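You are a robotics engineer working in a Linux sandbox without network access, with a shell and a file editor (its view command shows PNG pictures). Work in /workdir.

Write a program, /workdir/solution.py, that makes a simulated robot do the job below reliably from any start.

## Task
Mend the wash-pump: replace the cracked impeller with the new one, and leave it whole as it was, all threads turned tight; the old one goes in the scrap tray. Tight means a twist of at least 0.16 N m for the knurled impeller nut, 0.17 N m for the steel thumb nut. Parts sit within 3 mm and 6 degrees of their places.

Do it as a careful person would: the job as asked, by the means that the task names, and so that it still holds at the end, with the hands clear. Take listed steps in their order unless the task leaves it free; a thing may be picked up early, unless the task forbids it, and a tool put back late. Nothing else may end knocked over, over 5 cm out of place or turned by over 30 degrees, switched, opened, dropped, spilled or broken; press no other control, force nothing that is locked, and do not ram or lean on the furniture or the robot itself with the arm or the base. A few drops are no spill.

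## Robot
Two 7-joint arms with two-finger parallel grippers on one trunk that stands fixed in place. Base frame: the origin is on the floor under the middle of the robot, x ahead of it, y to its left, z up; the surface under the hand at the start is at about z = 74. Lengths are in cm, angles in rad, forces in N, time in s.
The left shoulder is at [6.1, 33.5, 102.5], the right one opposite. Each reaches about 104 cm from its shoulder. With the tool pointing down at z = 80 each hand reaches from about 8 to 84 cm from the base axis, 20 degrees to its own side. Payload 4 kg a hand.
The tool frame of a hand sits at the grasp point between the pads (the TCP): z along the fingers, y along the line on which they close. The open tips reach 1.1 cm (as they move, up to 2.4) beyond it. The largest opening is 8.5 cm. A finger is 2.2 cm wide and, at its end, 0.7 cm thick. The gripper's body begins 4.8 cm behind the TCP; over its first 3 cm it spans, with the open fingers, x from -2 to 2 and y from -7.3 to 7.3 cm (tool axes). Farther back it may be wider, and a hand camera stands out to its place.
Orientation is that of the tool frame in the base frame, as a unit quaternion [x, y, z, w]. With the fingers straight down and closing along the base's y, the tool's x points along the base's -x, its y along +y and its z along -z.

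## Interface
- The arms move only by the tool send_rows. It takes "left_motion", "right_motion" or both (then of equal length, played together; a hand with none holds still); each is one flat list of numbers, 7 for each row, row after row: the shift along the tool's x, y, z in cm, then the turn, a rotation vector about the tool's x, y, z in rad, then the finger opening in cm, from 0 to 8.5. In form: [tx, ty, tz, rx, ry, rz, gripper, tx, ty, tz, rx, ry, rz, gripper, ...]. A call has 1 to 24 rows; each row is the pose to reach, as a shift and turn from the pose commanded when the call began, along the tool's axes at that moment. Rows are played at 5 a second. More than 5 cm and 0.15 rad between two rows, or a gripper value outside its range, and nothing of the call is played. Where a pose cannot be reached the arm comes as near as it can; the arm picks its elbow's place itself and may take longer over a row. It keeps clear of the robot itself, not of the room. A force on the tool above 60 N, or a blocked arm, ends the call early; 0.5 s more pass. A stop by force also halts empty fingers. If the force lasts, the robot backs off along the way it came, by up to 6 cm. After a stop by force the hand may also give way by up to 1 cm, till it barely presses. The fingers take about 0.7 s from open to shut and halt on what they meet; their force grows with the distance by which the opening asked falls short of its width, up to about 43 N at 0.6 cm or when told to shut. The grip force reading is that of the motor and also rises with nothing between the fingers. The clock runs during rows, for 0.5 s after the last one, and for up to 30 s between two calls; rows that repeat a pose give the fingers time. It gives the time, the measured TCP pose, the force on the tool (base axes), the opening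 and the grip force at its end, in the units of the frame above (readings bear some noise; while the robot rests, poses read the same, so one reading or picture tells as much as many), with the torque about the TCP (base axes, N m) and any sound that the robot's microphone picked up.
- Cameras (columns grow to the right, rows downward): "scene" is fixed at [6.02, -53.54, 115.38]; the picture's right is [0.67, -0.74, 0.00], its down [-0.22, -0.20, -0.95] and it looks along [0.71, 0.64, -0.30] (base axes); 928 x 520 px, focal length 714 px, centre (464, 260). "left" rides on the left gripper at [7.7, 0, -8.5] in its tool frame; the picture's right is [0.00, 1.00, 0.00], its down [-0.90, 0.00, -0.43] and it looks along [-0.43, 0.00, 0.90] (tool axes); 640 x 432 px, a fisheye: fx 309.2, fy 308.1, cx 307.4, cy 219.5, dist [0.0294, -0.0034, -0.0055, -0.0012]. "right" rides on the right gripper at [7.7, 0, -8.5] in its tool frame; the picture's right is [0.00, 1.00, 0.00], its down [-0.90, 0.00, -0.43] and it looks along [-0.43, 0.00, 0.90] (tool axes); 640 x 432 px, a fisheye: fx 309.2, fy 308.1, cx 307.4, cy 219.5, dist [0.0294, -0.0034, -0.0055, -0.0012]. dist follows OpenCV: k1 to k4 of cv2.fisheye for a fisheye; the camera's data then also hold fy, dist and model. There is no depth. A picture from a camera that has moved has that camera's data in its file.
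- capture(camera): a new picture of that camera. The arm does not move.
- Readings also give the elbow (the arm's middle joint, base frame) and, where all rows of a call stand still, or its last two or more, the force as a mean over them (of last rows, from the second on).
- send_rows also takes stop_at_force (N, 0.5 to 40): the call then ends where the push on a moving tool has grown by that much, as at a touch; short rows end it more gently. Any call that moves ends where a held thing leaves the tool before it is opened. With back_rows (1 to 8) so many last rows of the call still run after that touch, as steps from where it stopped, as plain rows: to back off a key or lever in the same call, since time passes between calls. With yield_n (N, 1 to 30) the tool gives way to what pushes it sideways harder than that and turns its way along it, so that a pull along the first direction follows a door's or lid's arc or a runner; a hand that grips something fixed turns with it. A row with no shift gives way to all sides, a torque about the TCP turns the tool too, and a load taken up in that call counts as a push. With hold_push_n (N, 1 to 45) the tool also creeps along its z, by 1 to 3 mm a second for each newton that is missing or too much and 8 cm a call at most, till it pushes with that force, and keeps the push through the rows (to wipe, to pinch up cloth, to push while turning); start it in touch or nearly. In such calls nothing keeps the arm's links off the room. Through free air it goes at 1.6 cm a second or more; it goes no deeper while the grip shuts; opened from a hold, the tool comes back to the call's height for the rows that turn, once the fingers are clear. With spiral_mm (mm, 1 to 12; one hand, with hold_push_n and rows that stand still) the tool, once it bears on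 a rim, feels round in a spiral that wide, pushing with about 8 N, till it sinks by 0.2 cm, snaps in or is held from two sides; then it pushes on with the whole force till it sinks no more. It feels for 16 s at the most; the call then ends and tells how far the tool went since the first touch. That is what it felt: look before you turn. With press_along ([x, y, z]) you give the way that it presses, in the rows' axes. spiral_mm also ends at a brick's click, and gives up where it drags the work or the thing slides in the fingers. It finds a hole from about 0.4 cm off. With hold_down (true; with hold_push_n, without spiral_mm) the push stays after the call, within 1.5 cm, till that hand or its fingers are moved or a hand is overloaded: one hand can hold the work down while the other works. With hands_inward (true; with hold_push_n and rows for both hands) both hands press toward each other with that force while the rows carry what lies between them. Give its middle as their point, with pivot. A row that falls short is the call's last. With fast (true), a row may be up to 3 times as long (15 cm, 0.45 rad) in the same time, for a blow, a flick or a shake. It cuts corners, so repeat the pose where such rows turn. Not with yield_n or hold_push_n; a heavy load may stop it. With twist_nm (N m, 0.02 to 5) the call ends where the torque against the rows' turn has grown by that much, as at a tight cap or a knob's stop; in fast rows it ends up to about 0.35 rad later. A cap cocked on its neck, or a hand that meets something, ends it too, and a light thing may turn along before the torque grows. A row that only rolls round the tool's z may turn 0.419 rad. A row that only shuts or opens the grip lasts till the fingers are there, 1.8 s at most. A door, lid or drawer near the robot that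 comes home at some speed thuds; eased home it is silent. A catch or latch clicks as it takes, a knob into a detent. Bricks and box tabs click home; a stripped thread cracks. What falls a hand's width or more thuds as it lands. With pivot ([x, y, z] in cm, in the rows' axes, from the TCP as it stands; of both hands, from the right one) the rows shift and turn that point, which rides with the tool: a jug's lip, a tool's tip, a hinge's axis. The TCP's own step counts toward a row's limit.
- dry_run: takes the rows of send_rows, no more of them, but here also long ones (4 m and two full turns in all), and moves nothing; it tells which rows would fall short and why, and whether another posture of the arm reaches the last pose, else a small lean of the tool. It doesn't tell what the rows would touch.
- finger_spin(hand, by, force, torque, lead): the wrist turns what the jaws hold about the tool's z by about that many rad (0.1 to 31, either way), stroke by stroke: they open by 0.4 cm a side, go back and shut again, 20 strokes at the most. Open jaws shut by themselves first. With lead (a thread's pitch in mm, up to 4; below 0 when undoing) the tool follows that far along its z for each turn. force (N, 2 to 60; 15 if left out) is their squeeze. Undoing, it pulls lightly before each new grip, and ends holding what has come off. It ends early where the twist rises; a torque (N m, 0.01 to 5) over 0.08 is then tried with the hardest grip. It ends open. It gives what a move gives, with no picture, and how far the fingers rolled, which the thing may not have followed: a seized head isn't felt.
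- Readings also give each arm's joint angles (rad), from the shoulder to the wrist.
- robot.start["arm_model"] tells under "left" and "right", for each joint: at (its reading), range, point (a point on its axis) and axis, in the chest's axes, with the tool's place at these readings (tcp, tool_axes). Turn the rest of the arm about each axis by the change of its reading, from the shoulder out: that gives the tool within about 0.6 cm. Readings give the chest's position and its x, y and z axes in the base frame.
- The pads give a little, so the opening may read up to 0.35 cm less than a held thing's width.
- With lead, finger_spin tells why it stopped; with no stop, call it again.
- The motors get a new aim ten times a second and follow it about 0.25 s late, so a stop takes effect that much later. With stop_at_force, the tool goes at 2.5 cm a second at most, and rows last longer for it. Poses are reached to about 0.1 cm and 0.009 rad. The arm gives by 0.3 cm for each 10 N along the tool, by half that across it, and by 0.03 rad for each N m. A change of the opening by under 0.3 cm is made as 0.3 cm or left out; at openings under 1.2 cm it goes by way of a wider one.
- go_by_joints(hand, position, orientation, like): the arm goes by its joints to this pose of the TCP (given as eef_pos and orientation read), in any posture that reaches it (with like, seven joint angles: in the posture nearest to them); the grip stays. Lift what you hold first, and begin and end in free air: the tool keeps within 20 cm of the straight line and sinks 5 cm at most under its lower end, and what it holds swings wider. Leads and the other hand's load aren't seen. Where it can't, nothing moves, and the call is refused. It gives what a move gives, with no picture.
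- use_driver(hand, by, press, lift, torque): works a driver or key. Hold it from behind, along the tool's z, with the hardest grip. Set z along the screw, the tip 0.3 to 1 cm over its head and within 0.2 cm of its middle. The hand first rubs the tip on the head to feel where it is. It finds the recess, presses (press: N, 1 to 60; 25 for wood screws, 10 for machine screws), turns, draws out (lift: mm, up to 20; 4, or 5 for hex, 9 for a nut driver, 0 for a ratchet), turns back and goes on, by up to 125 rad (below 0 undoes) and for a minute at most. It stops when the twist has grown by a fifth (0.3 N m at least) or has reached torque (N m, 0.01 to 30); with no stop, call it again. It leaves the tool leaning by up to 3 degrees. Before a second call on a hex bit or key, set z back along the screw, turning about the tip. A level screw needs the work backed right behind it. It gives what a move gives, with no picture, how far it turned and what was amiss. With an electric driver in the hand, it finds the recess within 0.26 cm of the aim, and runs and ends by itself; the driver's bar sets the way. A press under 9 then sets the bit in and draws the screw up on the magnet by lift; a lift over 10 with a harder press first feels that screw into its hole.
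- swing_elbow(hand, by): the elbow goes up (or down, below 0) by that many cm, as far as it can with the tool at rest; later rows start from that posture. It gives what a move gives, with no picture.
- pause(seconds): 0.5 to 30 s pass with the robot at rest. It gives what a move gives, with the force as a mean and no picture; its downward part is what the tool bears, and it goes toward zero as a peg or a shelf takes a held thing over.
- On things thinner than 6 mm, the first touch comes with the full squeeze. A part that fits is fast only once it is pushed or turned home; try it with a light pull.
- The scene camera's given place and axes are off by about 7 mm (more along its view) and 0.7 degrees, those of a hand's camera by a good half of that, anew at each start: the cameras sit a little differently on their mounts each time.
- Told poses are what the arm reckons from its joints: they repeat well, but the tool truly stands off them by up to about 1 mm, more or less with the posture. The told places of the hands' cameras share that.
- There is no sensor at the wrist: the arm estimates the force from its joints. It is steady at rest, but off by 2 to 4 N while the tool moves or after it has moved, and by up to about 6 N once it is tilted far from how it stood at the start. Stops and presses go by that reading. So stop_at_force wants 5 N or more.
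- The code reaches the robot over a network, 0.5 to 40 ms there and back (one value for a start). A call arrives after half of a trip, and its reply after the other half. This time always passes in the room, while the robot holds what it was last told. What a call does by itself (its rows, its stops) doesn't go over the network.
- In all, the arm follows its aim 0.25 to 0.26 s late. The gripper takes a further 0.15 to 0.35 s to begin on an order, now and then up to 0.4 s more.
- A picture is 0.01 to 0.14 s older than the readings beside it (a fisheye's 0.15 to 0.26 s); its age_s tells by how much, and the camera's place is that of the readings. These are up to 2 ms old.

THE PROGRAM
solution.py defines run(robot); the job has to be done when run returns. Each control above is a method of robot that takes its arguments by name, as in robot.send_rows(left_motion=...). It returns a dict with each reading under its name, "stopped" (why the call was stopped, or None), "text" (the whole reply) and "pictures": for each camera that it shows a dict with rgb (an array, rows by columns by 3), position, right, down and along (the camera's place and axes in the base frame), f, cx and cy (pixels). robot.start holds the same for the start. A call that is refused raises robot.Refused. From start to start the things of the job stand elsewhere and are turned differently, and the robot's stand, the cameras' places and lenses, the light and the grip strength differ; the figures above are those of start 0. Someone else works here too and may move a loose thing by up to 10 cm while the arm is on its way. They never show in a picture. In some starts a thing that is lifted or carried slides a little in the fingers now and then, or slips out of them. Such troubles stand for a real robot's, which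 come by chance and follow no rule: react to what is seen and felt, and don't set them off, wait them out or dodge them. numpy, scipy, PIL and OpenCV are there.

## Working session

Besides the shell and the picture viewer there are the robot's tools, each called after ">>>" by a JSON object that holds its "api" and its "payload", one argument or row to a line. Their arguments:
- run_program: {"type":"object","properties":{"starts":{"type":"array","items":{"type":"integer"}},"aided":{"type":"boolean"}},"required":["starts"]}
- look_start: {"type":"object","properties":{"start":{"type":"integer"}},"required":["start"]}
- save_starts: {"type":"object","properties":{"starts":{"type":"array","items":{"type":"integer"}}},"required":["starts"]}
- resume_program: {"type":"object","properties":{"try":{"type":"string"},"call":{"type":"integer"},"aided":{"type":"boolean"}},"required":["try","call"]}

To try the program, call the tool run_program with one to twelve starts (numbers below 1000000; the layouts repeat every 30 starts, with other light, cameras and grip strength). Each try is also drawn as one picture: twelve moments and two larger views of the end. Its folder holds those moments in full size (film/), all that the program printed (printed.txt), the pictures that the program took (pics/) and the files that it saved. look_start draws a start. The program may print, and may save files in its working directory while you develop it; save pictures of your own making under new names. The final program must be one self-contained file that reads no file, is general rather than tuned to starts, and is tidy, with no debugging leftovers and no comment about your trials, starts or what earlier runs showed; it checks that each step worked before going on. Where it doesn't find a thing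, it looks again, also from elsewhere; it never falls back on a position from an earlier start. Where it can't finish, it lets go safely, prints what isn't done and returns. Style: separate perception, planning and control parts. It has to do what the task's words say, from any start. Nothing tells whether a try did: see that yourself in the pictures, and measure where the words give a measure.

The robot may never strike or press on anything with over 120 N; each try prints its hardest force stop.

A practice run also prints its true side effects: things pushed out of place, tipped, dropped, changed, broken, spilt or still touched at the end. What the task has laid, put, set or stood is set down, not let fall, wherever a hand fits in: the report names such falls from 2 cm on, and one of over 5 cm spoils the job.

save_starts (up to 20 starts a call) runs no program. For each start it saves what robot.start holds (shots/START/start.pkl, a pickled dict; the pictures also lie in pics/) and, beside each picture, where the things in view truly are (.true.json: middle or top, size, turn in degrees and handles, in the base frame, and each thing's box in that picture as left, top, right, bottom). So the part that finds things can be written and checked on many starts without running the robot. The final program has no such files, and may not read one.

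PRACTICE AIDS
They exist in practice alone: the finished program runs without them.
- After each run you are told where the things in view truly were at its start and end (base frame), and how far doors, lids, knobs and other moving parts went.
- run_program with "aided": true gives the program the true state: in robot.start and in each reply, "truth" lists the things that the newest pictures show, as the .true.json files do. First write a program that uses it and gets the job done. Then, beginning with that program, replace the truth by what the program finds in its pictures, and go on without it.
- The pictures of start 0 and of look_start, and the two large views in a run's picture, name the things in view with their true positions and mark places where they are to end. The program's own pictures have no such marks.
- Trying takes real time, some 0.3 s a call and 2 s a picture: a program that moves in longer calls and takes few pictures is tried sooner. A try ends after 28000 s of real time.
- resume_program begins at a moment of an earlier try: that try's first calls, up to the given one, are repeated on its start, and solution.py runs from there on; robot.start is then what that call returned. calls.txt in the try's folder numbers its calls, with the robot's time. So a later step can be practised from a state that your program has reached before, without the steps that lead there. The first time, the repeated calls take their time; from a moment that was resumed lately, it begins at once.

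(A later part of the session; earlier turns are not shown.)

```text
truly, at the start (base frame, cm): wash pump motor middle [67.9, -11.9, 80.8], turned -50.0 degrees; new impeller middle [62.6, -13.2, 74.9], turned -98.0 degrees; pump cover middle [68.7, -11.2, 86.9], turned -50.0 degrees; knurled impeller nut middle [68.4, -11.4, 85.9], turned -50.0 degrees; steel thumb nut middle [72.8, -7.8, 84.8], turned -50.0 degrees; steel thumb nut middle [63.0, -9.4, 86.1], turned -50.0 degrees; steel thumb nut middle [69.4, -17.1, 86.1], turned -50.0 degrees; scrap top [62.6, 18.7, 74.4], turned -113.0 degrees; scrap tray middle [62.6, 18.7, 75.4], turned -113.0 degrees
truly, at the end (base frame, cm): wash pump motor middle [67.9, -11.9, 80.8], turned -50.0 degrees; diffuser ring middle [68.2, -11.6, 83.4], turned -50.0 degrees; pump cover middle [68.7, -11.2, 86.9], turned -50.0 degrees; knurled impeller nut middle [68.4, -11.4, 85.9], turned -50.0 degrees; steel thumb nut middle [72.8, -7.8, 84.8], turned -50.0 degrees; steel thumb nut middle [63.0, -9.4, 86.1], turned -50.0 degrees; steel thumb nut middle [69.4, -17.1, 86.1], turned -50.0 degrees; scrap top [62.6, 18.7, 74.4], turned -113.0 degrees; wash pump leaflet middle [94.6, -7.5, 87.3], turned -85.0 degrees; scrap tray middle [62.6, 18.7, 75.4], turned -113.0 degrees
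q [-0.716, 0.564, -1.367, 1.532, 0.553, 1.496, 2.478] [0.279, 0.377, -0.396, 1.335, 0.143, 1.456, 2.477] -0.0019999993333337336 -0.0
left t 4.0 (4) p [44.99, 31.93, 110.03] yaw 0.000 F [1.5, 0.4, -0.6] M [0.01, -0.07, 0.12] op 8.53 gf 0.1 q7 3.06  
s1 t 6.5 (7) p [56.04, -31.98, 106.02] yaw -0.152 F [1.0, 0.7, 0.2] M [-0.12, 0.27, 0.09] op 8.53 gf 0.0 q7 2.485  
s2 t 10.8 (11) p [55.97, -2.0, 106.03] yaw 0.004 F [2.6, -0.5, -1.4] M [0.17, 0.51, -0.02] op 8.53 gf 0.1 q7 2.255  
c0 t 13.1 (14) p [67.34, -11.65, 97.03] yaw -0.058 F [1.1, -0.9, 1.0] M [0.24, 0.15, 0.05] op 8.53 gf 0.1 q7 2.466  
c1 t 16.3 (18) p [67.34, -11.66, 96.38] yaw -1.458 F [1.5, -1.2, 0.5] M [0.22, 0.27, -0.03] op 8.53 gf 0.0 q7 1.105  
c2 t 19.9 (22) p [67.35, -11.67, 95.61] yaw -2.959 F [0.5, 0.6, -0.3] M [-0.04, 0.15, 0.1] op 8.53 gf 0.1 q7 -0.335  
c3 t 23.7 (27) p [67.32, -11.68, 94.9] yaw -4.557 F [0.4, 1.4, -0.9] M [-0.13, 0.26, -0.04] op 8.53 gf 0.0 q7 -1.85  
t: 23.7
left_eef_pos: [44.97, 31.98, 110.0]
left_orientation: [0.0, 1.0, 0.0, 0.0]
left_wrist_force: [2.2, -1.2, 0.6]
left_mean force: [2.11, -1.06, 0.66]
left_moment: [0.33, 0.13, -0.03]
left_opening: 8.53
left_grip_force: 0.0
left_joint angles: [-0.204, 0.199, -0.288, 1.471, 0.056, 1.48, 3.06]
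left_elbow: [13.78, 35.22, 143.8]
right_eef_pos: [67.32, -11.68, 94.9]
right_orientation: [0.76, -0.65, 0.0, 0.0]
right_wrist_force: [0.4, 1.4, -0.9]
right_mean force: [0.3, 1.39, -0.93]
right_moment: [-0.13, 0.26, -0.04]
right_opening: 8.53
right_grip_force: 0.0
right_joint angles: [0.239, 0.944, -0.307, 0.702, 0.248, 1.52, -1.85]
right_elbow: [39.09, -25.5, 127.28]
right joints allow a turn about the tool's z of: [1.396, -5.061]
chest position: [0.02, -0.01, 102.49]
chest axes: [[1.0, 0.0, 0.0], [0.0, 1.0, 0.0], [0.0, 0.0, 1.0]]
imp t 29.8 (33) p [62.57, -13.18, 96.04] yaw -1.574 F [3.3, -1.0, 0.2] M [0.28, 0.51, -0.08] op 8.53 gf 0.1 q7 0.859

start 8: the program ran to its end; ended at 41 s after 28 calls; force stops 0; side effects: none; picture: runs/010_start8/film.png
truly, at the start (base frame, cm): wash pump motor middle [67.1, -29.1, 80.8], turned -88.0 degrees; new impeller middle [63.4, -35.8, 76.1], turned -55.0 degrees; diffuser ring middle [67.1, -28.8, 83.4], turned -88.0 degrees; pump cover middle [67.3, -28.4, 86.9], turned -88.0 degrees; knurled impeller nut middle [67.1, -28.5, 85.9], turned -88.0 degrees; steel thumb nut middle [72.9, -28.3, 85.6], turned -88.0 degrees; steel thumb nut middle [64.0, -23.7, 85.1], turned -88.0 degrees; steel thumb nut middle [64.3, -33.6, 86.2], turned -88.0 degrees; scrap top [70.4, -3.3, 74.4], turned 141.0 degrees; scrap tray middle [70.4, -3.3, 75.4], turned 141.0 degrees
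truly, at the end (base frame, cm): wash pump motor middle [67.1, -29.1, 80.8], turned -88.0 degrees; new impeller middle [63.4, -35.8, 76.1], turned -55.0 degrees; diffuser ring middle [67.1, -28.8, 83.4], turned -88.0 degrees; pump cover middle [67.3, -28.4, 86.9], turned -88.0 degrees; knurled impeller nut middle [67.1, -28.5, 85.9], turned -88.0 degrees; steel thumb nut middle [72.9, -28.3, 85.6], turned -88.0 degrees; steel thumb nut middle [64.0, -23.7, 85.1], turned -88.0 degrees; steel thumb nut middle [64.3, -33.6, 86.2], turned -88.0 degrees; scrap top [70.4, -3.3, 74.4], turned 141.0 degrees; wash pump leaflet middle [96.3, -27.1, 87.3], turned -88.0 degrees; scrap tray middle [70.4, -3.3, 75.4], turned 141.0 degrees
q [0.093, 0.447, 0.789, 1.363, -0.314, 1.457, -2.461] [0.904, 0.407, 0.098, 1.37, -0.038, 1.367, 2.334] -6.283185307179586 0.0019999993333337336
left t 3.5 (4) p [45.05, 31.94, 110.02] yaw 0.002 F [0.7, 0.0, 1.1] M [-0.03, -0.03, -0.07] op 8.53 gf 0.0 q7 3.058  
s1 t 16.5 (15) p [56.02, -32.07, 105.95] yaw -0.154 F [-0.6, -0.7, 1.9] M [0.2, -0.01, -0.02] op 8.53 gf 0.1 q7 2.747  
s2 t 19.4 (18) p [56.01, -2.01, 105.95] yaw -0.002 F [-0.5, -2.5, 0.4] M [0.33, 0.06, 0.1] op 8.53 gf 0.1 q7 2.389  
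c0 t 23.9 (23) p [67.31, -28.47, 97.0] yaw -0.315 F [1.8, 0.7, 0.8] M [-0.06, 0.31, -0.04] op 8.53 gf 0.0 q7 2.553  
c1 t 27.3 (27) p [67.38, -28.44, 96.26] yaw -1.715 F [-0.1, 0.8, 3.4] M [0.06, 0.06, 0.08] op 8.53 gf 0.2 q7 1.26  
c2 t 30.8 (31) p [67.37, -28.45, 95.58] yaw -3.216 F [-0.5, 0.9, 2.0] M [-0.03, -0.03, 0.0] op 8.53 gf 0.0 q7 -0.115  
c3 t 34.6 (35) p [67.35, -28.48, 94.86] yaw -4.820 F [0.9, -0.3, 2.4] M [0.19, 0.09, -0.02] op 8.53 gf 0.2 q7 -1.58  
t: 34.6
left_eef_pos: [45.05, 32.0, 110.02]
left_orientation: [-0.001, 1.0, 0.0, 0.0]
left_wrist_force: [1.7, -0.8, 1.8]
left_mean force: [1.74, -0.92, 1.86]
left_moment: [0.01, 0.23, -0.03]
left_opening: 8.53
left_grip_force: 0.0
left_joint angles: [-0.204, 0.199, -0.284, 1.47, 0.056, 1.482, 3.06]
left_elbow: [13.9, 35.19, 143.8]
right_eef_pos: [67.35, -28.48, 94.86]
right_orientation: [-0.668, 0.744, 0.001, 0.0]
right_wrist_force: [0.9, -0.3, 2.4]
right_mean force: [0.78, -0.29, 2.53]
right_moment: [0.19, 0.09, -0.02]
right_opening: 8.53
right_grip_force: 0.2
right_joint angles: [0.239, 0.827, 0.414, 0.946, -0.305, 1.421, -1.58]
right_elbow: [36.4, -26.2, 130.8]
right joints allow a turn about the tool's z of: [1.745, -5.061]
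chest position: [-0.01, 0.01, 102.47]
chest axes: [[1.0, 0.0, 0.0], [0.0, 1.0, 0.0], [0.0, 0.0, 1.0]]
imp t 41.3 (42) p [63.44, -35.88, 96.0] yaw -1.574 F [1.3, -0.8, 1.6] M [0.26, 0.22, -0.03] op 8.53 gf 0.1 q7 1.477

start 9: the program ran to its end; ended at 40 s after 28 calls; force stops 0; side effects: none; picture: runs/010_start9/film.png
truly, at the start (base frame, cm): wash pump motor middle [64.9, -28.4, 80.0], turned -108.0 degrees; new impeller middle [62.0, -38.2, 74.9], turned -74.0 degrees; diffuser ring middle [64.9, -28.4, 82.6], turned -108.0 degrees; pump cover middle [65.1, -28.5, 86.2], turned -108.0 degrees; steel thumb nut middle [70.4, -30.2, 84.9], turned -108.0 degrees; steel thumb nut middle [63.7, -22.7, 84.9], turned -108.0 degrees; steel thumb nut middle [60.6, -32.3, 84.9], turned -108.0 degrees; scrap top [66.4, 4.9, 74.4], turned 145.0 degrees; scrap tray middle [66.4, 4.9, 75.4], turned 145.0 degrees
truly, at the end (base frame, cm): wash pump motor middle [64.9, -28.4, 80.0], turned -108.0 degrees; new impeller middle [62.0, -38.2, 74.9], turned -74.0 degrees; diffuser ring middle [64.9, -28.4, 82.6], turned -108.0 degrees; pump cover middle [65.1, -28.5, 86.2], turned -108.0 degrees; knurled impeller nut middle [64.9, -28.4, 85.1], turned -108.0 degrees; steel thumb nut middle [70.4, -30.2, 84.9], turned -108.0 degrees; steel thumb nut middle [63.7, -22.7, 84.9], turned -108.0 degrees; steel thumb nut middle [60.6, -32.3, 84.9], turned -108.0 degrees; scrap top [66.4, 4.9, 74.4], turned 145.0 degrees; wash pump leaflet middle [90.3, -19.2, 87.3], turned -92.0 degrees
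q [0.393, 0.421, 0.958, 1.576, -0.351, 1.33, -2.534] [0.555, 0.41, -0.4, 1.391, 0.159, 1.372, 2.185] -6.283185307179586 -0.0
left t 3.4 (3) p [45.01, 32.01, 110.02] yaw 0.000 F [1.3, -0.8, 1.8] M [-0.11, 0.18, -0.01] op 8.51 gf 0.0 q7 3.061  
s1 t 16.9 (16) p [56.0, -31.96, 105.99] yaw -0.150 F [-0.1, -0.2, -2.0] M [-0.14, 0.16, 0.15] op 8.51 gf 0.1 q7 2.808  
s2 t 19.8 (19) p [56.03, -1.99, 105.98] yaw -0.006 F [-0.4, -1.0, -0.7] M [0.06, -0.09, 0.06] op 8.51 gf 0.0 q7 2.426  
c0 t 22.6 (23) p [65.18, -28.5, 96.96] yaw -0.317 F [0.3, -0.6, -0.6] M [-0.08, 0.12, 0.05] op 8.51 gf 0.1 q7 2.594  
c1 t 26.0 (26) p [65.1, -28.5, 96.27] yaw -1.714 F [0.2, -0.3, -0.5] M [0.19, 0.24, 0.02] op 8.51 gf 0.0 q7 1.316  
c2 t 29.4 (30) p [65.08, -28.5, 95.54] yaw -3.214 F [0.0, -0.8, -0.9] M [0.15, 0.06, 0.13] op 8.51 gf 0.0 q7 -0.044  
c3 t 33.1 (34) p [65.11, -28.5, 94.87] yaw -4.817 F [0.3, -0.5, -0.3] M [0.0, 0.12, 0.17] op 8.51 gf 0.0 q7 -1.487  
t: 33.1
left_eef_pos: [45.01, 31.99, 110.02]
left_orientation: [0.0, 1.0, 0.0, 0.0]
left_wrist_force: [0.0, 0.0, 2.0]
left_mean force: [-0.04, 0.07, 1.95]
left_moment: [-0.04, -0.07, 0.02]
left_opening: 8.51
left_grip_force: 0.0
left_joint angles: [-0.206, 0.199, -0.288, 1.47, 0.056, 1.482, 3.061]
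left_elbow: [13.9, 35.21, 143.8]
right_eef_pos: [65.11, -28.5, 94.87]
right_orientation: [-0.669, 0.743, 0.0, 0.001]
right_wrist_force: [0.3, -0.5, -0.3]
right_mean force: [0.31, -0.46, -0.33]
right_moment: [0.0, 0.12, 0.17]
right_opening: 8.51
right_grip_force: 0.0
right_joint angles: [0.346, 0.794, 0.607, 1.073, -0.429, 1.391, -1.487]
right_elbow: [34.71, -23.41, 131.7]
right joints allow a turn about the tool's z of: [1.745, -5.061]
chest position: [-0.01, 0.01, 102.47]
chest axes: [[1.0, 0.0, 0.0], [0.0, 1.0, 0.0], [0.0, 0.0, 1.0]]
imp t 39.6 (41) p [62.03, -38.19, 95.97] yaw -1.574 F [0.5, -0.4, -0.4] M [0.29, 0.34, 0.04] op 8.51 gf 0.0 q7 1.602

start 10: the program ran to its end; ended at 27 s after 26 calls; force stops 0; side effects: none; picture: runs/010_start10/film.png
truly, at the start (base frame, cm): wash pump motor middle [65.1, -8.9, 80.0], turned -128.0 degrees; new impeller middle [58.9, -35.8, 74.9], turned -90.0 degrees; diffuser ring middle [65.1, -8.9, 82.6], turned -128.0 degrees; pump cover middle [65.3, -9.1, 86.2], turned -128.0 degrees; knurled impeller nut middle [65.1, -8.9, 85.1], turned -128.0 degrees; steel thumb nut middle [69.7, -12.5, 84.9], turned -128.0 degrees; steel thumb nut middle [65.9, -3.2, 84.9], turned -128.0 degrees; steel thumb nut middle [59.8, -11.1, 84.9], turned -128.0 degrees; scrap top [74.5, 17.6, 74.4], turned -92.0 degrees
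truly, at the end (base frame, cm): wash pump motor middle [65.1, -8.9, 80.0], turned -128.0 degrees; new impeller middle [58.9, -35.8, 74.9], turned -90.0 degrees; diffuser ring middle [65.1, -8.9, 82.6], turned -128.0 degrees; pump cover middle [65.3, -9.1, 86.2], turned -128.0 degrees; knurled impeller nut middle [65.1, -8.9, 85.1], turned -128.0 degrees; steel thumb nut middle [69.7, -12.5, 84.9], turned -128.0 degrees; steel thumb nut middle [65.9, -3.2, 84.9], turned -128.0 degrees; steel thumb nut middle [59.8, -11.1, 84.9], turned -128.0 degrees; scrap top [74.5, 17.6, 74.4], turned -92.0 degrees; wash pump leaflet middle [92.7, -28.7, 87.3], turned -83.0 degrees
q [-0.644, 0.567, -1.286, 1.548, 0.546, 1.438, 2.466] [0.113, 0.291, -0.483, 1.332, 0.134, 1.55, 2.559] -0.0019999993333337336 -0.0
left t 2.3 (3) p [44.98, 32.05, 110.01] yaw 0.000 F [-1.0, -1.1, 0.1] M [0.22, -0.09, 0.07] op 8.53 gf 0.1 q7 3.044  
s1 t 4.9 (6) p [55.97, -31.94, 105.94] yaw -0.148 F [1.2, 0.0, 0.1] M [-0.18, -0.02, 0.2] op 8.53 gf 0.0 q7 2.512  
s2 t 8.0 (9) p [55.96, -1.97, 105.96] yaw 0.000 F [0.3, -1.1, 1.9] M [0.08, -0.01, 0.19] op 8.53 gf 0.1 q7 2.26  
c0 t 10.1 (12) p [65.3, -9.05, 97.0] yaw -0.008 F [0.1, 1.7, 0.5] M [-0.37, -0.17, 0.17] op 8.53 gf 0.1 q7 2.452  
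c1 t 13.3 (16) p [65.32, -9.05, 96.33] yaw -1.405 F [-1.1, -1.3, 0.6] M [0.11, -0.35, 0.11] op 8.53 gf 0.1 q7 1.096  
c2 t 16.8 (20) p [65.25, -9.05, 95.61] yaw -2.905 F [-1.1, -0.9, 1.0] M [-0.03, -0.33, 0.0] op 8.53 gf 0.0 q7 -0.326  
c3 t 20.5 (25) p [65.31, -9.08, 94.9] yaw -4.507 F [1.0, 0.7, 0.2] M [-0.29, -0.11, 0.02] op 8.53 gf 0.1 q7 -1.824  
t: 20.5
left_eef_pos: [44.97, 32.04, 109.99]
left_orientation: [0.001, 1.0, 0.0, 0.0]
left_wrist_force: [0.6, 0.5, 0.0]
left_mean force: [0.47, 0.55, 0.09]
left_moment: [0.0, 0.11, 0.14]
left_opening: 8.53
left_grip_force: 0.1
left_joint angles: [-0.271, 0.206, -0.37, 1.47, 0.073, 1.48, 3.044]
left_elbow: [13.88, 35.8, 143.69]
right_eef_pos: [65.31, -9.08, 94.9]
right_orientation: [0.776, -0.631, -0.001, -0.001]
right_wrist_force: [1.0, 0.7, 0.2]
right_mean force: [1.01, 0.71, 0.29]
right_moment: [-0.29, -0.11, 0.02]
right_opening: 8.53
right_grip_force: 0.1
right_joint angles: [0.305, 0.901, -0.216, 0.777, 0.166, 1.475, -1.824]
right_elbow: [37.5, -23.59, 128.7]
right joints allow a turn about the tool's z of: [1.396, -5.236]
chest position: [-0.01, 0.01, 102.49]
chest axes: [[1.0, 0.0, 0.0], [0.0, 1.0, 0.0], [0.0, 0.0, 1.0]]
imp t 26.5 (30) p [58.88, -35.8, 95.97] yaw -1.568 F [-0.7, 1.7, 0.3] M [-0.21, -0.36, 0.12] op 8.53 gf 0.1 q7 1.178

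start 11: the program ran to its end; ended at 27 s after 25 calls; force stops 0; side effects: none; picture: runs/010_start11/film.png
truly, at the start (base frame, cm): wash pump motor middle [63.5, 1.8, 80.0], turned -84.0 degrees; new impeller middle [61.6, -25.4, 74.9], turned -92.0 degrees; diffuser ring middle [63.5, 1.8, 82.6], turned -84.0 degrees; pump cover middle [63.8, 1.8, 86.2], turned -84.0 degrees; steel thumb nut middle [69.3, 2.4, 84.9], turned -84.0 degrees; steel thumb nut middle [60.1, 6.4, 84.9], turned -84.0 degrees; steel thumb nut middle [61.2, -3.5, 84.9], turned -84.0 degrees; scrap top [78.9, 11.4, 74.4], turned -87.0 degrees; scrap tray middle [78.9, 11.4, 75.4], turned -87.0 degrees
truly, at the end (base frame, cm): wash pump motor middle [63.5, 1.8, 80.0], turned -84.0 degrees; new impeller middle [61.6, -25.4, 74.9], turned -92.0 degrees; diffuser ring middle [63.5, 1.8, 82.6], turned -84.0 degrees; pump cover middle [63.8, 1.8, 86.2], turned -84.0 degrees; steel thumb nut middle [69.3, 2.4, 84.9], turned -84.0 degrees; steel thumb nut middle [60.1, 6.4, 84.9], turned -84.0 degrees; steel thumb nut middle [61.2, -3.5, 84.9], turned -84.0 degrees; wash pump leaflet middle [89.6, -19.2, 87.3], turned -96.0 degrees
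q [-0.307, 0.271, -0.871, 1.564, 0.209, 1.403, 2.562] [-0.209, 0.534, -0.845, 1.4, 0.398, 1.384, 2.503] 0.0 -0.0
left t 2.3 (3) p [45.0, 32.02, 110.01] yaw 0.000 F [0.8, 0.3, 0.1] M [0.12, 0.14, -0.03] op 8.51 gf 0.1 q7 2.883  
s1 t 6.7 (7) p [56.03, -32.0, 105.98] yaw -0.148 F [0.5, -0.6, -0.3] M [-0.11, 0.2, 0.06] op 8.51 gf 0.0 q7 2.702  
s2 t 9.5 (11) p [56.02, -1.98, 106.01] yaw 0.002 F [-0.3, -1.1, 1.1] M [0.12, -0.09, 0.02] op 8.51 gf 0.1 q7 2.367  
c0 t 11.5 (14) p [61.62, 0.45, 97.01] yaw 0.152 F [0.4, -0.9, 0.7] M [0.04, -0.01, 0.13] op 8.51 gf 0.1 q7 2.555  
c1 t 14.7 (17) p [61.58, 0.46, 96.29] yaw -1.251 F [0.7, -1.0, -0.1] M [-0.01, 0.11, 0.04] op 8.51 gf 0.0 q7 1.215  
c2 t 18.2 (21) p [61.6, 0.48, 95.6] yaw -2.751 F [2.1, -2.1, 1.5] M [0.3, 0.34, 0.09] op 8.51 gf 0.0 q7 -0.215  
c3 t 21.8 (25) p [61.61, 0.46, 94.88] yaw -4.350 F [0.4, -2.0, 1.3] M [0.16, 0.14, 0.13] op 8.51 gf 0.0 q7 -1.714  
t: 21.8
left_eef_pos: [44.99, 32.01, 110.0]
left_orientation: [0.0, 1.0, 0.0, 0.0]
left_wrist_force: [0.7, 0.6, 0.0]
left_mean force: [0.69, 0.64, 0.01]
left_moment: [-0.23, 0.29, -0.09]
left_opening: 8.51
left_grip_force: 0.0
left_joint angles: [-0.651, 0.293, -0.916, 1.457, 0.232, 1.504, 2.883]
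left_elbow: [14.8, 40.7, 142.9]
right_eef_pos: [61.61, 0.46, 94.88]
right_orientation: [0.823, -0.568, 0.001, -0.001]
right_wrist_force: [0.4, -2.0, 1.3]
right_mean force: [0.3, -2.0, 1.32]
right_moment: [0.16, 0.14, 0.13]
right_opening: 8.51
right_grip_force: 0.0
right_joint angles: [0.572, 0.916, 0.101, 0.726, -0.082, 1.497, -1.714]
right_elbow: [34.41, -15.4, 128.09]
right joints allow a turn about the tool's z of: [1.396, -5.061]
chest position: [-0.0, 0.0, 102.46]
chest axes: [[1.0, 0.0, 0.0], [0.0, 1.0, 0.0], [0.0, 0.0, 1.0]]
imp t 27.3 (30) p [61.63, -25.37, 96.0] yaw -1.571 F [1.0, -1.7, 0.8] M [0.24, 0.26, 0.12] op 8.51 gf 0.0 q7 1.196
```

```bash
cd /workdir; ls; ls dev my runs; cat dev/base.py; cat dev/s1.py
```

```text
dev
my
pics
runs
shots
solution.py
start0
dev:
base.py
e1.py
e2.py
e3.py
e4.py
e5.py
e6.py
e7.py
s1.py

my:
a.png
b.png
mont.py
pr.sh
sc0.png
sc1.png
sc2.png
top.txt

runs:
003_start2
004_start2
005_start2
005_start4
006_start0
006_start1
006_start18
006_start22
006_start27
006_start8
007_start1
008_start1
009_start1
010_start0
010_start1
010_start10
010_start11
010_start2
010_start3
010_start4
010_start5
010_start6
010_start7
010_start8
010_start9
import math, os, json, pickle, time
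import numpy as np
import cv2
from scipy.spatial.transform import Rotation as Rot

def Rz(a): return Rot.from_rotvec([0,0,a]).as_matrix()
def Ry(a): return Rot.from_rotvec([0,a,0]).as_matrix()
def Rx(a): return Rot.from_rotvec([a,0,0]).as_matrix()
DOWN=np.diag([-1.,1.,-1.])
def down(yaw=0.,pitch=0.): return Rz(yaw)@Ry(pitch)@DOWN
def tip(o): return 1.05+math.sqrt(5.72**2-(o/2-0.57)**2)-4.38
T0=time.time()
def brief(r):
    return ' | '.join(l for l in r['text'].split('\n') if not l.startswith(('left','chest','right','t:')))
def truth(r,name): return [t for t in r['truth'] if t['name']==name]
SH={'wash pump motor':'motor','steel thumb nut':'tn','knurled impeller nut':'knut','diffuser ring':'ring','pump cover':'cover'}
def tr(r,*names):
    return ' '.join('%s%s%d/%d'%(SH.get(t['name'],t['name']),t['centre'],t.get('yaw',0),t.get('tilt',0)) for t in r['truth'] if 'centre' in t and 'mailer' not in t['name'] and any(n in t['name'] for n in names))
class Arm:
    def __init__(s,robot,hand,st):
        s.r=robot; s.h=hand; s.st=st; s.open=min(8.5,st['last'][hand+'_opening'])
        s.cp=s.p; s.cR=s.R; s.yaw=math.atan2(-s.R[0,1],s.R[1,1])
        if s.yaw>0.5: s.yaw-=2*math.pi
    @property
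    def last(s): return s.st['last']
    @property
    def p(s): return np.array(s.last[s.h+'_eef_pos'],float)
    @property
    def R(s): return Rot.from_quat(s.last[s.h+'_orientation']).as_matrix()
    @property
    def F(s): return np.array(s.last[s.h+'_wrist_force'],float)
    def show(s,tag='',*names):
        l=s.last;h=s.h
        print(tag,'t',l['t'],'(%d)'%(time.time()-T0),'p',l[h+'_eef_pos'],'yaw %.3f'%s.yaw,'F',l[h+'_wrist_force'],'M',l[h+'_moment'],'op',l[h+'_opening'],'gf',l[h+'_grip_force'],'q7',l[h+'_joint angles'][6],brief(l)[:150],tr(l,*names),flush=True)
    def after(s,r,dyaw,resync):
        s.st['last']=r
        y=math.atan2(-s.R[0,1],s.R[1,1]); e=s.yaw+dyaw*(0.5 if r['stopped'] else 1)
        s.yaw=y+2*math.pi*round((e-y)/(2*math.pi))
        if resync: s.cp=s.p; s.cR=s.R
    def rows(s,rows,**k):
        r=s.r.send_rows(**{s.h+'_motion':[float(x) for row in rows for x in row]},**k)
        s.open=rows[-1][6]; l=np.array(rows[-1],float)
        s.cp=s.cp+s.cR@l[:3]; s.cR=s.cR@Rot.from_rotvec(l[3:6]).as_matrix()
        s.after(r,-l[5],bool(r['stopped']) or 'hold_push_n' in k or 'yield_n' in k)
        return r
    def call(s,name,**k):
        r=getattr(s.r,name)(**k); s.after(r,0,name!='pause'); return r
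    def move(s,p=None,yaw=None,o=None,lean=None,step=4.0,**k):
        p=s.cp.copy() if p is None else np.array(p,float); o=s.open if o is None else o
        y0=math.atan2(-s.cR[0,1],s.cR[1,1]); y0+=2*math.pi*round((s.yaw-y0)/2/math.pi)
        yaw=y0 if yaw is None else yaw
        l0=Rot.from_matrix(s.cR@down(y0).T).as_rotvec(); l1=np.zeros(3) if lean is None else np.array(lean,float)
        p0=s.cp.copy()
        n=max(1,math.ceil(np.linalg.norm(p-p0)/step),math.ceil((abs(yaw-y0)+np.linalg.norm(l1-l0))/0.14))
        poses=[(p0+(p-p0)*i/n, Rot.from_rotvec(l0+(l1-l0)*i/n).as_matrix()@down(y0+(yaw-y0)*i/n)) for i in range(1,n+1)]
        for j in range(0,n,20):
            r=s.rows([list(s.cR.T@(q-s.cp))+list(Rot.from_matrix(s.cR.T@R).as_rotvec())+[o] for q,R in poses[j:j+20]],**k)
            if r['stopped']: break
        return r
    def fine(s,p,n=2):
        for _ in range(n):
            e=np.array(p)-s.p
            if np.linalg.norm(e)<0.04: break
            s.rows([list(s.cR.T@e)+[0,0,0,s.open]])
    def grip(s,o):
        return s.rows([[0,0,0,0,0,0,o]])
    def up(s,d,**k):
        n=max(1,math.ceil(abs(d)/k.pop('step',2.0)))
        return s.rows([list(s.cR.T@[0,0,d*i/n])+[0,0,0,s.open] for i in range(1,n+1)],**k)
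    def pic(s):
        r=s.r.capture(camera=s.h); return r
    def roll(s,a,o,dz=0,**k):
        n=math.ceil(abs(a)/0.418)
        rows=[[0,0,0,0,0,0,o]] if o!=s.open else []
        if dz: rows.append([0,0,dz,0,0,0,o])
        return s.rows(rows+[[0,0,dz,0,0,a*i/n,o] for i in range(1,n+1)],**k)
def run(robot):
    st={'last':robot.start}
    A=Arm(robot,'right',st); L=Arm(robot,'left',st)
    q7=robot.start['right_joint angles'][6]
    A.yaw+=2*math.pi*round((q7-2.5-A.yaw)/2/math.pi)
    print('q',robot.start['right_joint angles'],robot.start['left_joint angles'],A.yaw,L.yaw)
    log=[]
    def pic(X,tag):
        X.rows([[0,0,0,0,0,0,X.open]]); r=X.pic(); p=r['pictures'][X.h]
        log.append(dict(tag=tag,hand=X.h,cam=[float(x) for x in p['position']],pos=X.last[X.h+'_eef_pos'],quat=X.last[X.h+'_orientation'],o=X.last[X.h+'_opening'],q=X.last[X.h+'_joint angles'],truth=r['truth']))
        json.dump(log,open('log.json','w')); X.show(tag)
        return r
    L.move([45,32,110],L.yaw); pic(L,'left')
    A.move([56,-32,106],-0.15 if A.yaw>-3 else -6.0); A.move(yaw=-0.15); pic(A,'s1')
    A.move([56,-2,106],-0.0); r=pic(A,'s2')
    c=np.array(truth(robot.start,'pump cover')[0]['centre'])
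    sh=np.array([6.1,-33.5]); d=c[:2]-sh; n=np.linalg.norm(d); q=sh+d*min(1,65/n)
    az=math.atan2(d[1],d[0])
    for k,yaw in enumerate((az-0.4,az-1.8,az-3.3,az-4.9)):
        A.move([q[0],q[1],97-k*0.7],yaw); r=pic(A,'c%d'%k)
    print(A.last['text'])
    imp=truth(r,'new impeller') or truth(robot.start,'new impeller')
    if imp:
        m=np.array(imp[0]['centre']); d=m[:2]-sh; n=np.linalg.norm(d); q=sh+d*min(1,67/n)
        A.move([q[0],q[1],96],-1.57); pic(A,'imp')
```

```bash
cd /workdir; sed -i "s/; X.show(tag)//; /print(/d" dev/s1.py; cat dev/base.py dev/s1.py > solution.py; tail -25 solution.py; cat runs/010_start0/log.json | head -c 3000; ls runs/010_start0 runs/010_start0/pics
```

```text
        if dz: rows.append([0,0,dz,0,0,0,o])
        return s.rows(rows+[[0,0,dz,0,0,a*i/n,o] for i in range(1,n+1)],**k)
def run(robot):
    st={'last':robot.start}
    A=Arm(robot,'right',st); L=Arm(robot,'left',st)
    q7=robot.start['right_joint angles'][6]
    A.yaw+=2*math.pi*round((q7-2.5-A.yaw)/2/math.pi)
    log=[]
    def pic(X,tag):
        X.rows([[0,0,0,0,0,0,X.open]]); r=X.pic(); p=r['pictures'][X.h]
        log.append(dict(tag=tag,hand=X.h,cam=[float(x) for x in p['position']],pos=X.last[X.h+'_eef_pos'],quat=X.last[X.h+'_orientation'],o=X.last[X.h+'_opening'],q=X.last[X.h+'_joint angles'],truth=r['truth']))
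        json.dump(log,open('log.json','w'))
        return r
    L.move([45,32,110],L.yaw); pic(L,'left')
    A.move([56,-32,106],-0.15 if A.yaw>-3 else -6.0); A.move(yaw=-0.15); pic(A,'s1')
    A.move([56,-2,106],-0.0); r=pic(A,'s2')
    c=np.array(truth(robot.start,'pump cover')[0]['centre'])
    sh=np.array([6.1,-33.5]); d=c[:2]-sh; n=np.linalg.norm(d); q=sh+d*min(1,65/n)
    az=math.atan2(d[1],d[0])
    for k,yaw in enumerate((az-0.4,az-1.8,az-3.3,az-4.9)):
        A.move([q[0],q[1],97-k*0.7],yaw); r=pic(A,'c%d'%k)
    imp=truth(r,'new impeller') or truth(robot.start,'new impeller')
    if imp:
        m=np.array(imp[0]['centre']); d=m[:2]-sh; n=np.linalg.norm(d); q=sh+d*min(1,67/n)
        A.move([q[0],q[1],96],-1.57); pic(A,'imp')
[{"tag": "left", "hand": "left", "cam": [37.25, 31.92, 118.47], "pos": [44.97, 32.02, 109.99], "quat": [0.001, 1.0, 0.0, 0.0], "o": 8.53, "q": [-0.267, 0.204, -0.365, 1.47, 0.073, 1.482, 3.046], "truth": [{"name": "wash pump motor", "centre": [69.9, -7.0, 80.8], "size": [15.6, 14.4, 11.9], "yaw": -147.0, "tilt": 7, "foot_top_z": [73.9, 87.7]}, {"name": "new impeller", "centre": [64.1, -7.9, 74.9], "size": [4.4, 4.2, 1.8], "yaw": -107.0, "tilt": 0, "foot_top_z": [74.0, 75.8]}, {"name": "diffuser ring", "centre": [70.1, -6.8, 83.4], "size": [6.0, 6.0, 2.0], "yaw": -147.0, "tilt": 7, "foot_top_z": [82.1, 84.8]}, {"name": "pump cover", "centre": [70.6, -6.7, 87.0], "size": [12.2, 13.3, 5.2], "yaw": -147.0, "tilt": 7, "foot_top_z": [83.6, 90.3]}, {"name": "steel thumb nut", "centre": [73.5, -11.5, 85.7], "size": [2.5, 2.4, 1.4], "yaw": -147.0, "tilt": 7, "foot_top_z": [84.8, 86.5]}, {"name": "steel thumb nut", "centre": [73.0, -1.5, 85.1], "size": [2.5, 2.4, 1.4], "yaw": -147.0, "tilt": 7, "foot_top_z": [84.2, 85.9]}, {"name": "steel thumb nut",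 "centre": [64.6, -6.9, 86.3], "size": [2.5, 2.4, 1.4], "yaw": -147.0, "tilt": 7, "foot_top_z": [85.5, 87.2]}, {"name": "scrap", "top": [65.7, 14.5, 74.4], "size": [11.4, 9.4], "yaw": -57.0}, {"name": "scrap tray", "centre": [65.7, 14.5, 75.4], "size": [12.0, 10.0, 2.8], "yaw": -57.0, "tilt": 0, "foot_top_z": [74.0, 76.8]}]}, {"tag": "s1", "hand": "right", "cam": [48.32, -30.87, 114.31], "pos": [55.94, -32.0, 105.94], "quat": [0.072, 0.997, 0.0, 0.002], "o": 8.53, "q": [-0.508, 0.661, -1.073, 1.194, 0.572, 1.587, 2.548], "truth": [{"name": "wash pump motor", "centre": [69.9, -7.0, 80.8], "size": [15.6, 14.4, 11.9], "yaw": -147.0, "tilt": 7, "foot_top_z": [73.9, 87.7]}, {"name": "new impeller", "centre": [64.1, -7.9, 74.9], "size": [4.4, 4.2, 1.8], "yaw": -107.0, "tilt": 0, "foot_top_z": [74.0, 75.8]}, {"name": "diffuser ring", "centre": [70.1, -6.8, 83.4], "size": [6.0, 6.0, 2.0], "yaw": -147.0, "tilt": 7, "foot_top_z": [82.1, 84.8]}, {"name": "pump cover", "centre": [70.6, -6.7, 87.0], "size": [12.2, 13.3, 5.2], "yaw": -147.0, "tilt": 7, "foot_top_z": [83.6, 90.3]}, {"name": "steel thumb nut", "centre": [73.5, -11.5, 85.7], "size": [2.5, 2.4, 1.4], "yaw": -147.0, "tilt": 7, "foot_top_z": [84.8, 86.5]}, {"name": "steel thumb nut", "centre": [73.0, -1.5, 85.1], "size": [2.5, 2.4, 1.4], "yaw": -147.0, "tilt": 7, "foot_top_z": [84.2, 85.9]}, {"name": "steel thumb nut", "centre": [64.6, -6.9, 86.3], "size": [2.5, 2.4, 1.4], "yaw": -147.0, "tilt": 7, "foot_top_z": [85.5, 87.2]}, {"name": "scrap", "top": [65.7, 14.5, 74.4], "size": [11.4, 9.4], "yaw": -57.0}, {"name": "scrap tray", "centre": [65.7, 14.5, 75.4], "size": [12.0, 10.0, 2.8], "yaw": -57.0, "tilt": 0, "foot_top_z": [74.0, 76.8]}]}, {"tag": "s2", "hand": "right", "cam": [48.28, -1.99, 114.38], "pos": [55.95, -2.03, 105.98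], "quat": [0.002, 1.0, 0.0, -0.003], "o": 8.53, "q": [0.257, 0.852, -0.965, 0.75, 0.677, 1.763, 2.272], "truth": [{"name": "wash pump motruns/010_start0:
calls.txt
film
film.png
log.json
pics
printed.txt
solution.py

runs/010_start0/pics:
000_left.json
000_left.png
000_right.json
000_right.png
000_scene.json
000_scene.png
003_left.json
003_left.png
008_right.json
008_right.png
011_right.json
011_right.png
015_right.json
015_right.png
018_right.json
018_right.png
022_right.json
022_right.png
025_right.json
025_right.png
030_right.json
030_right.png
```

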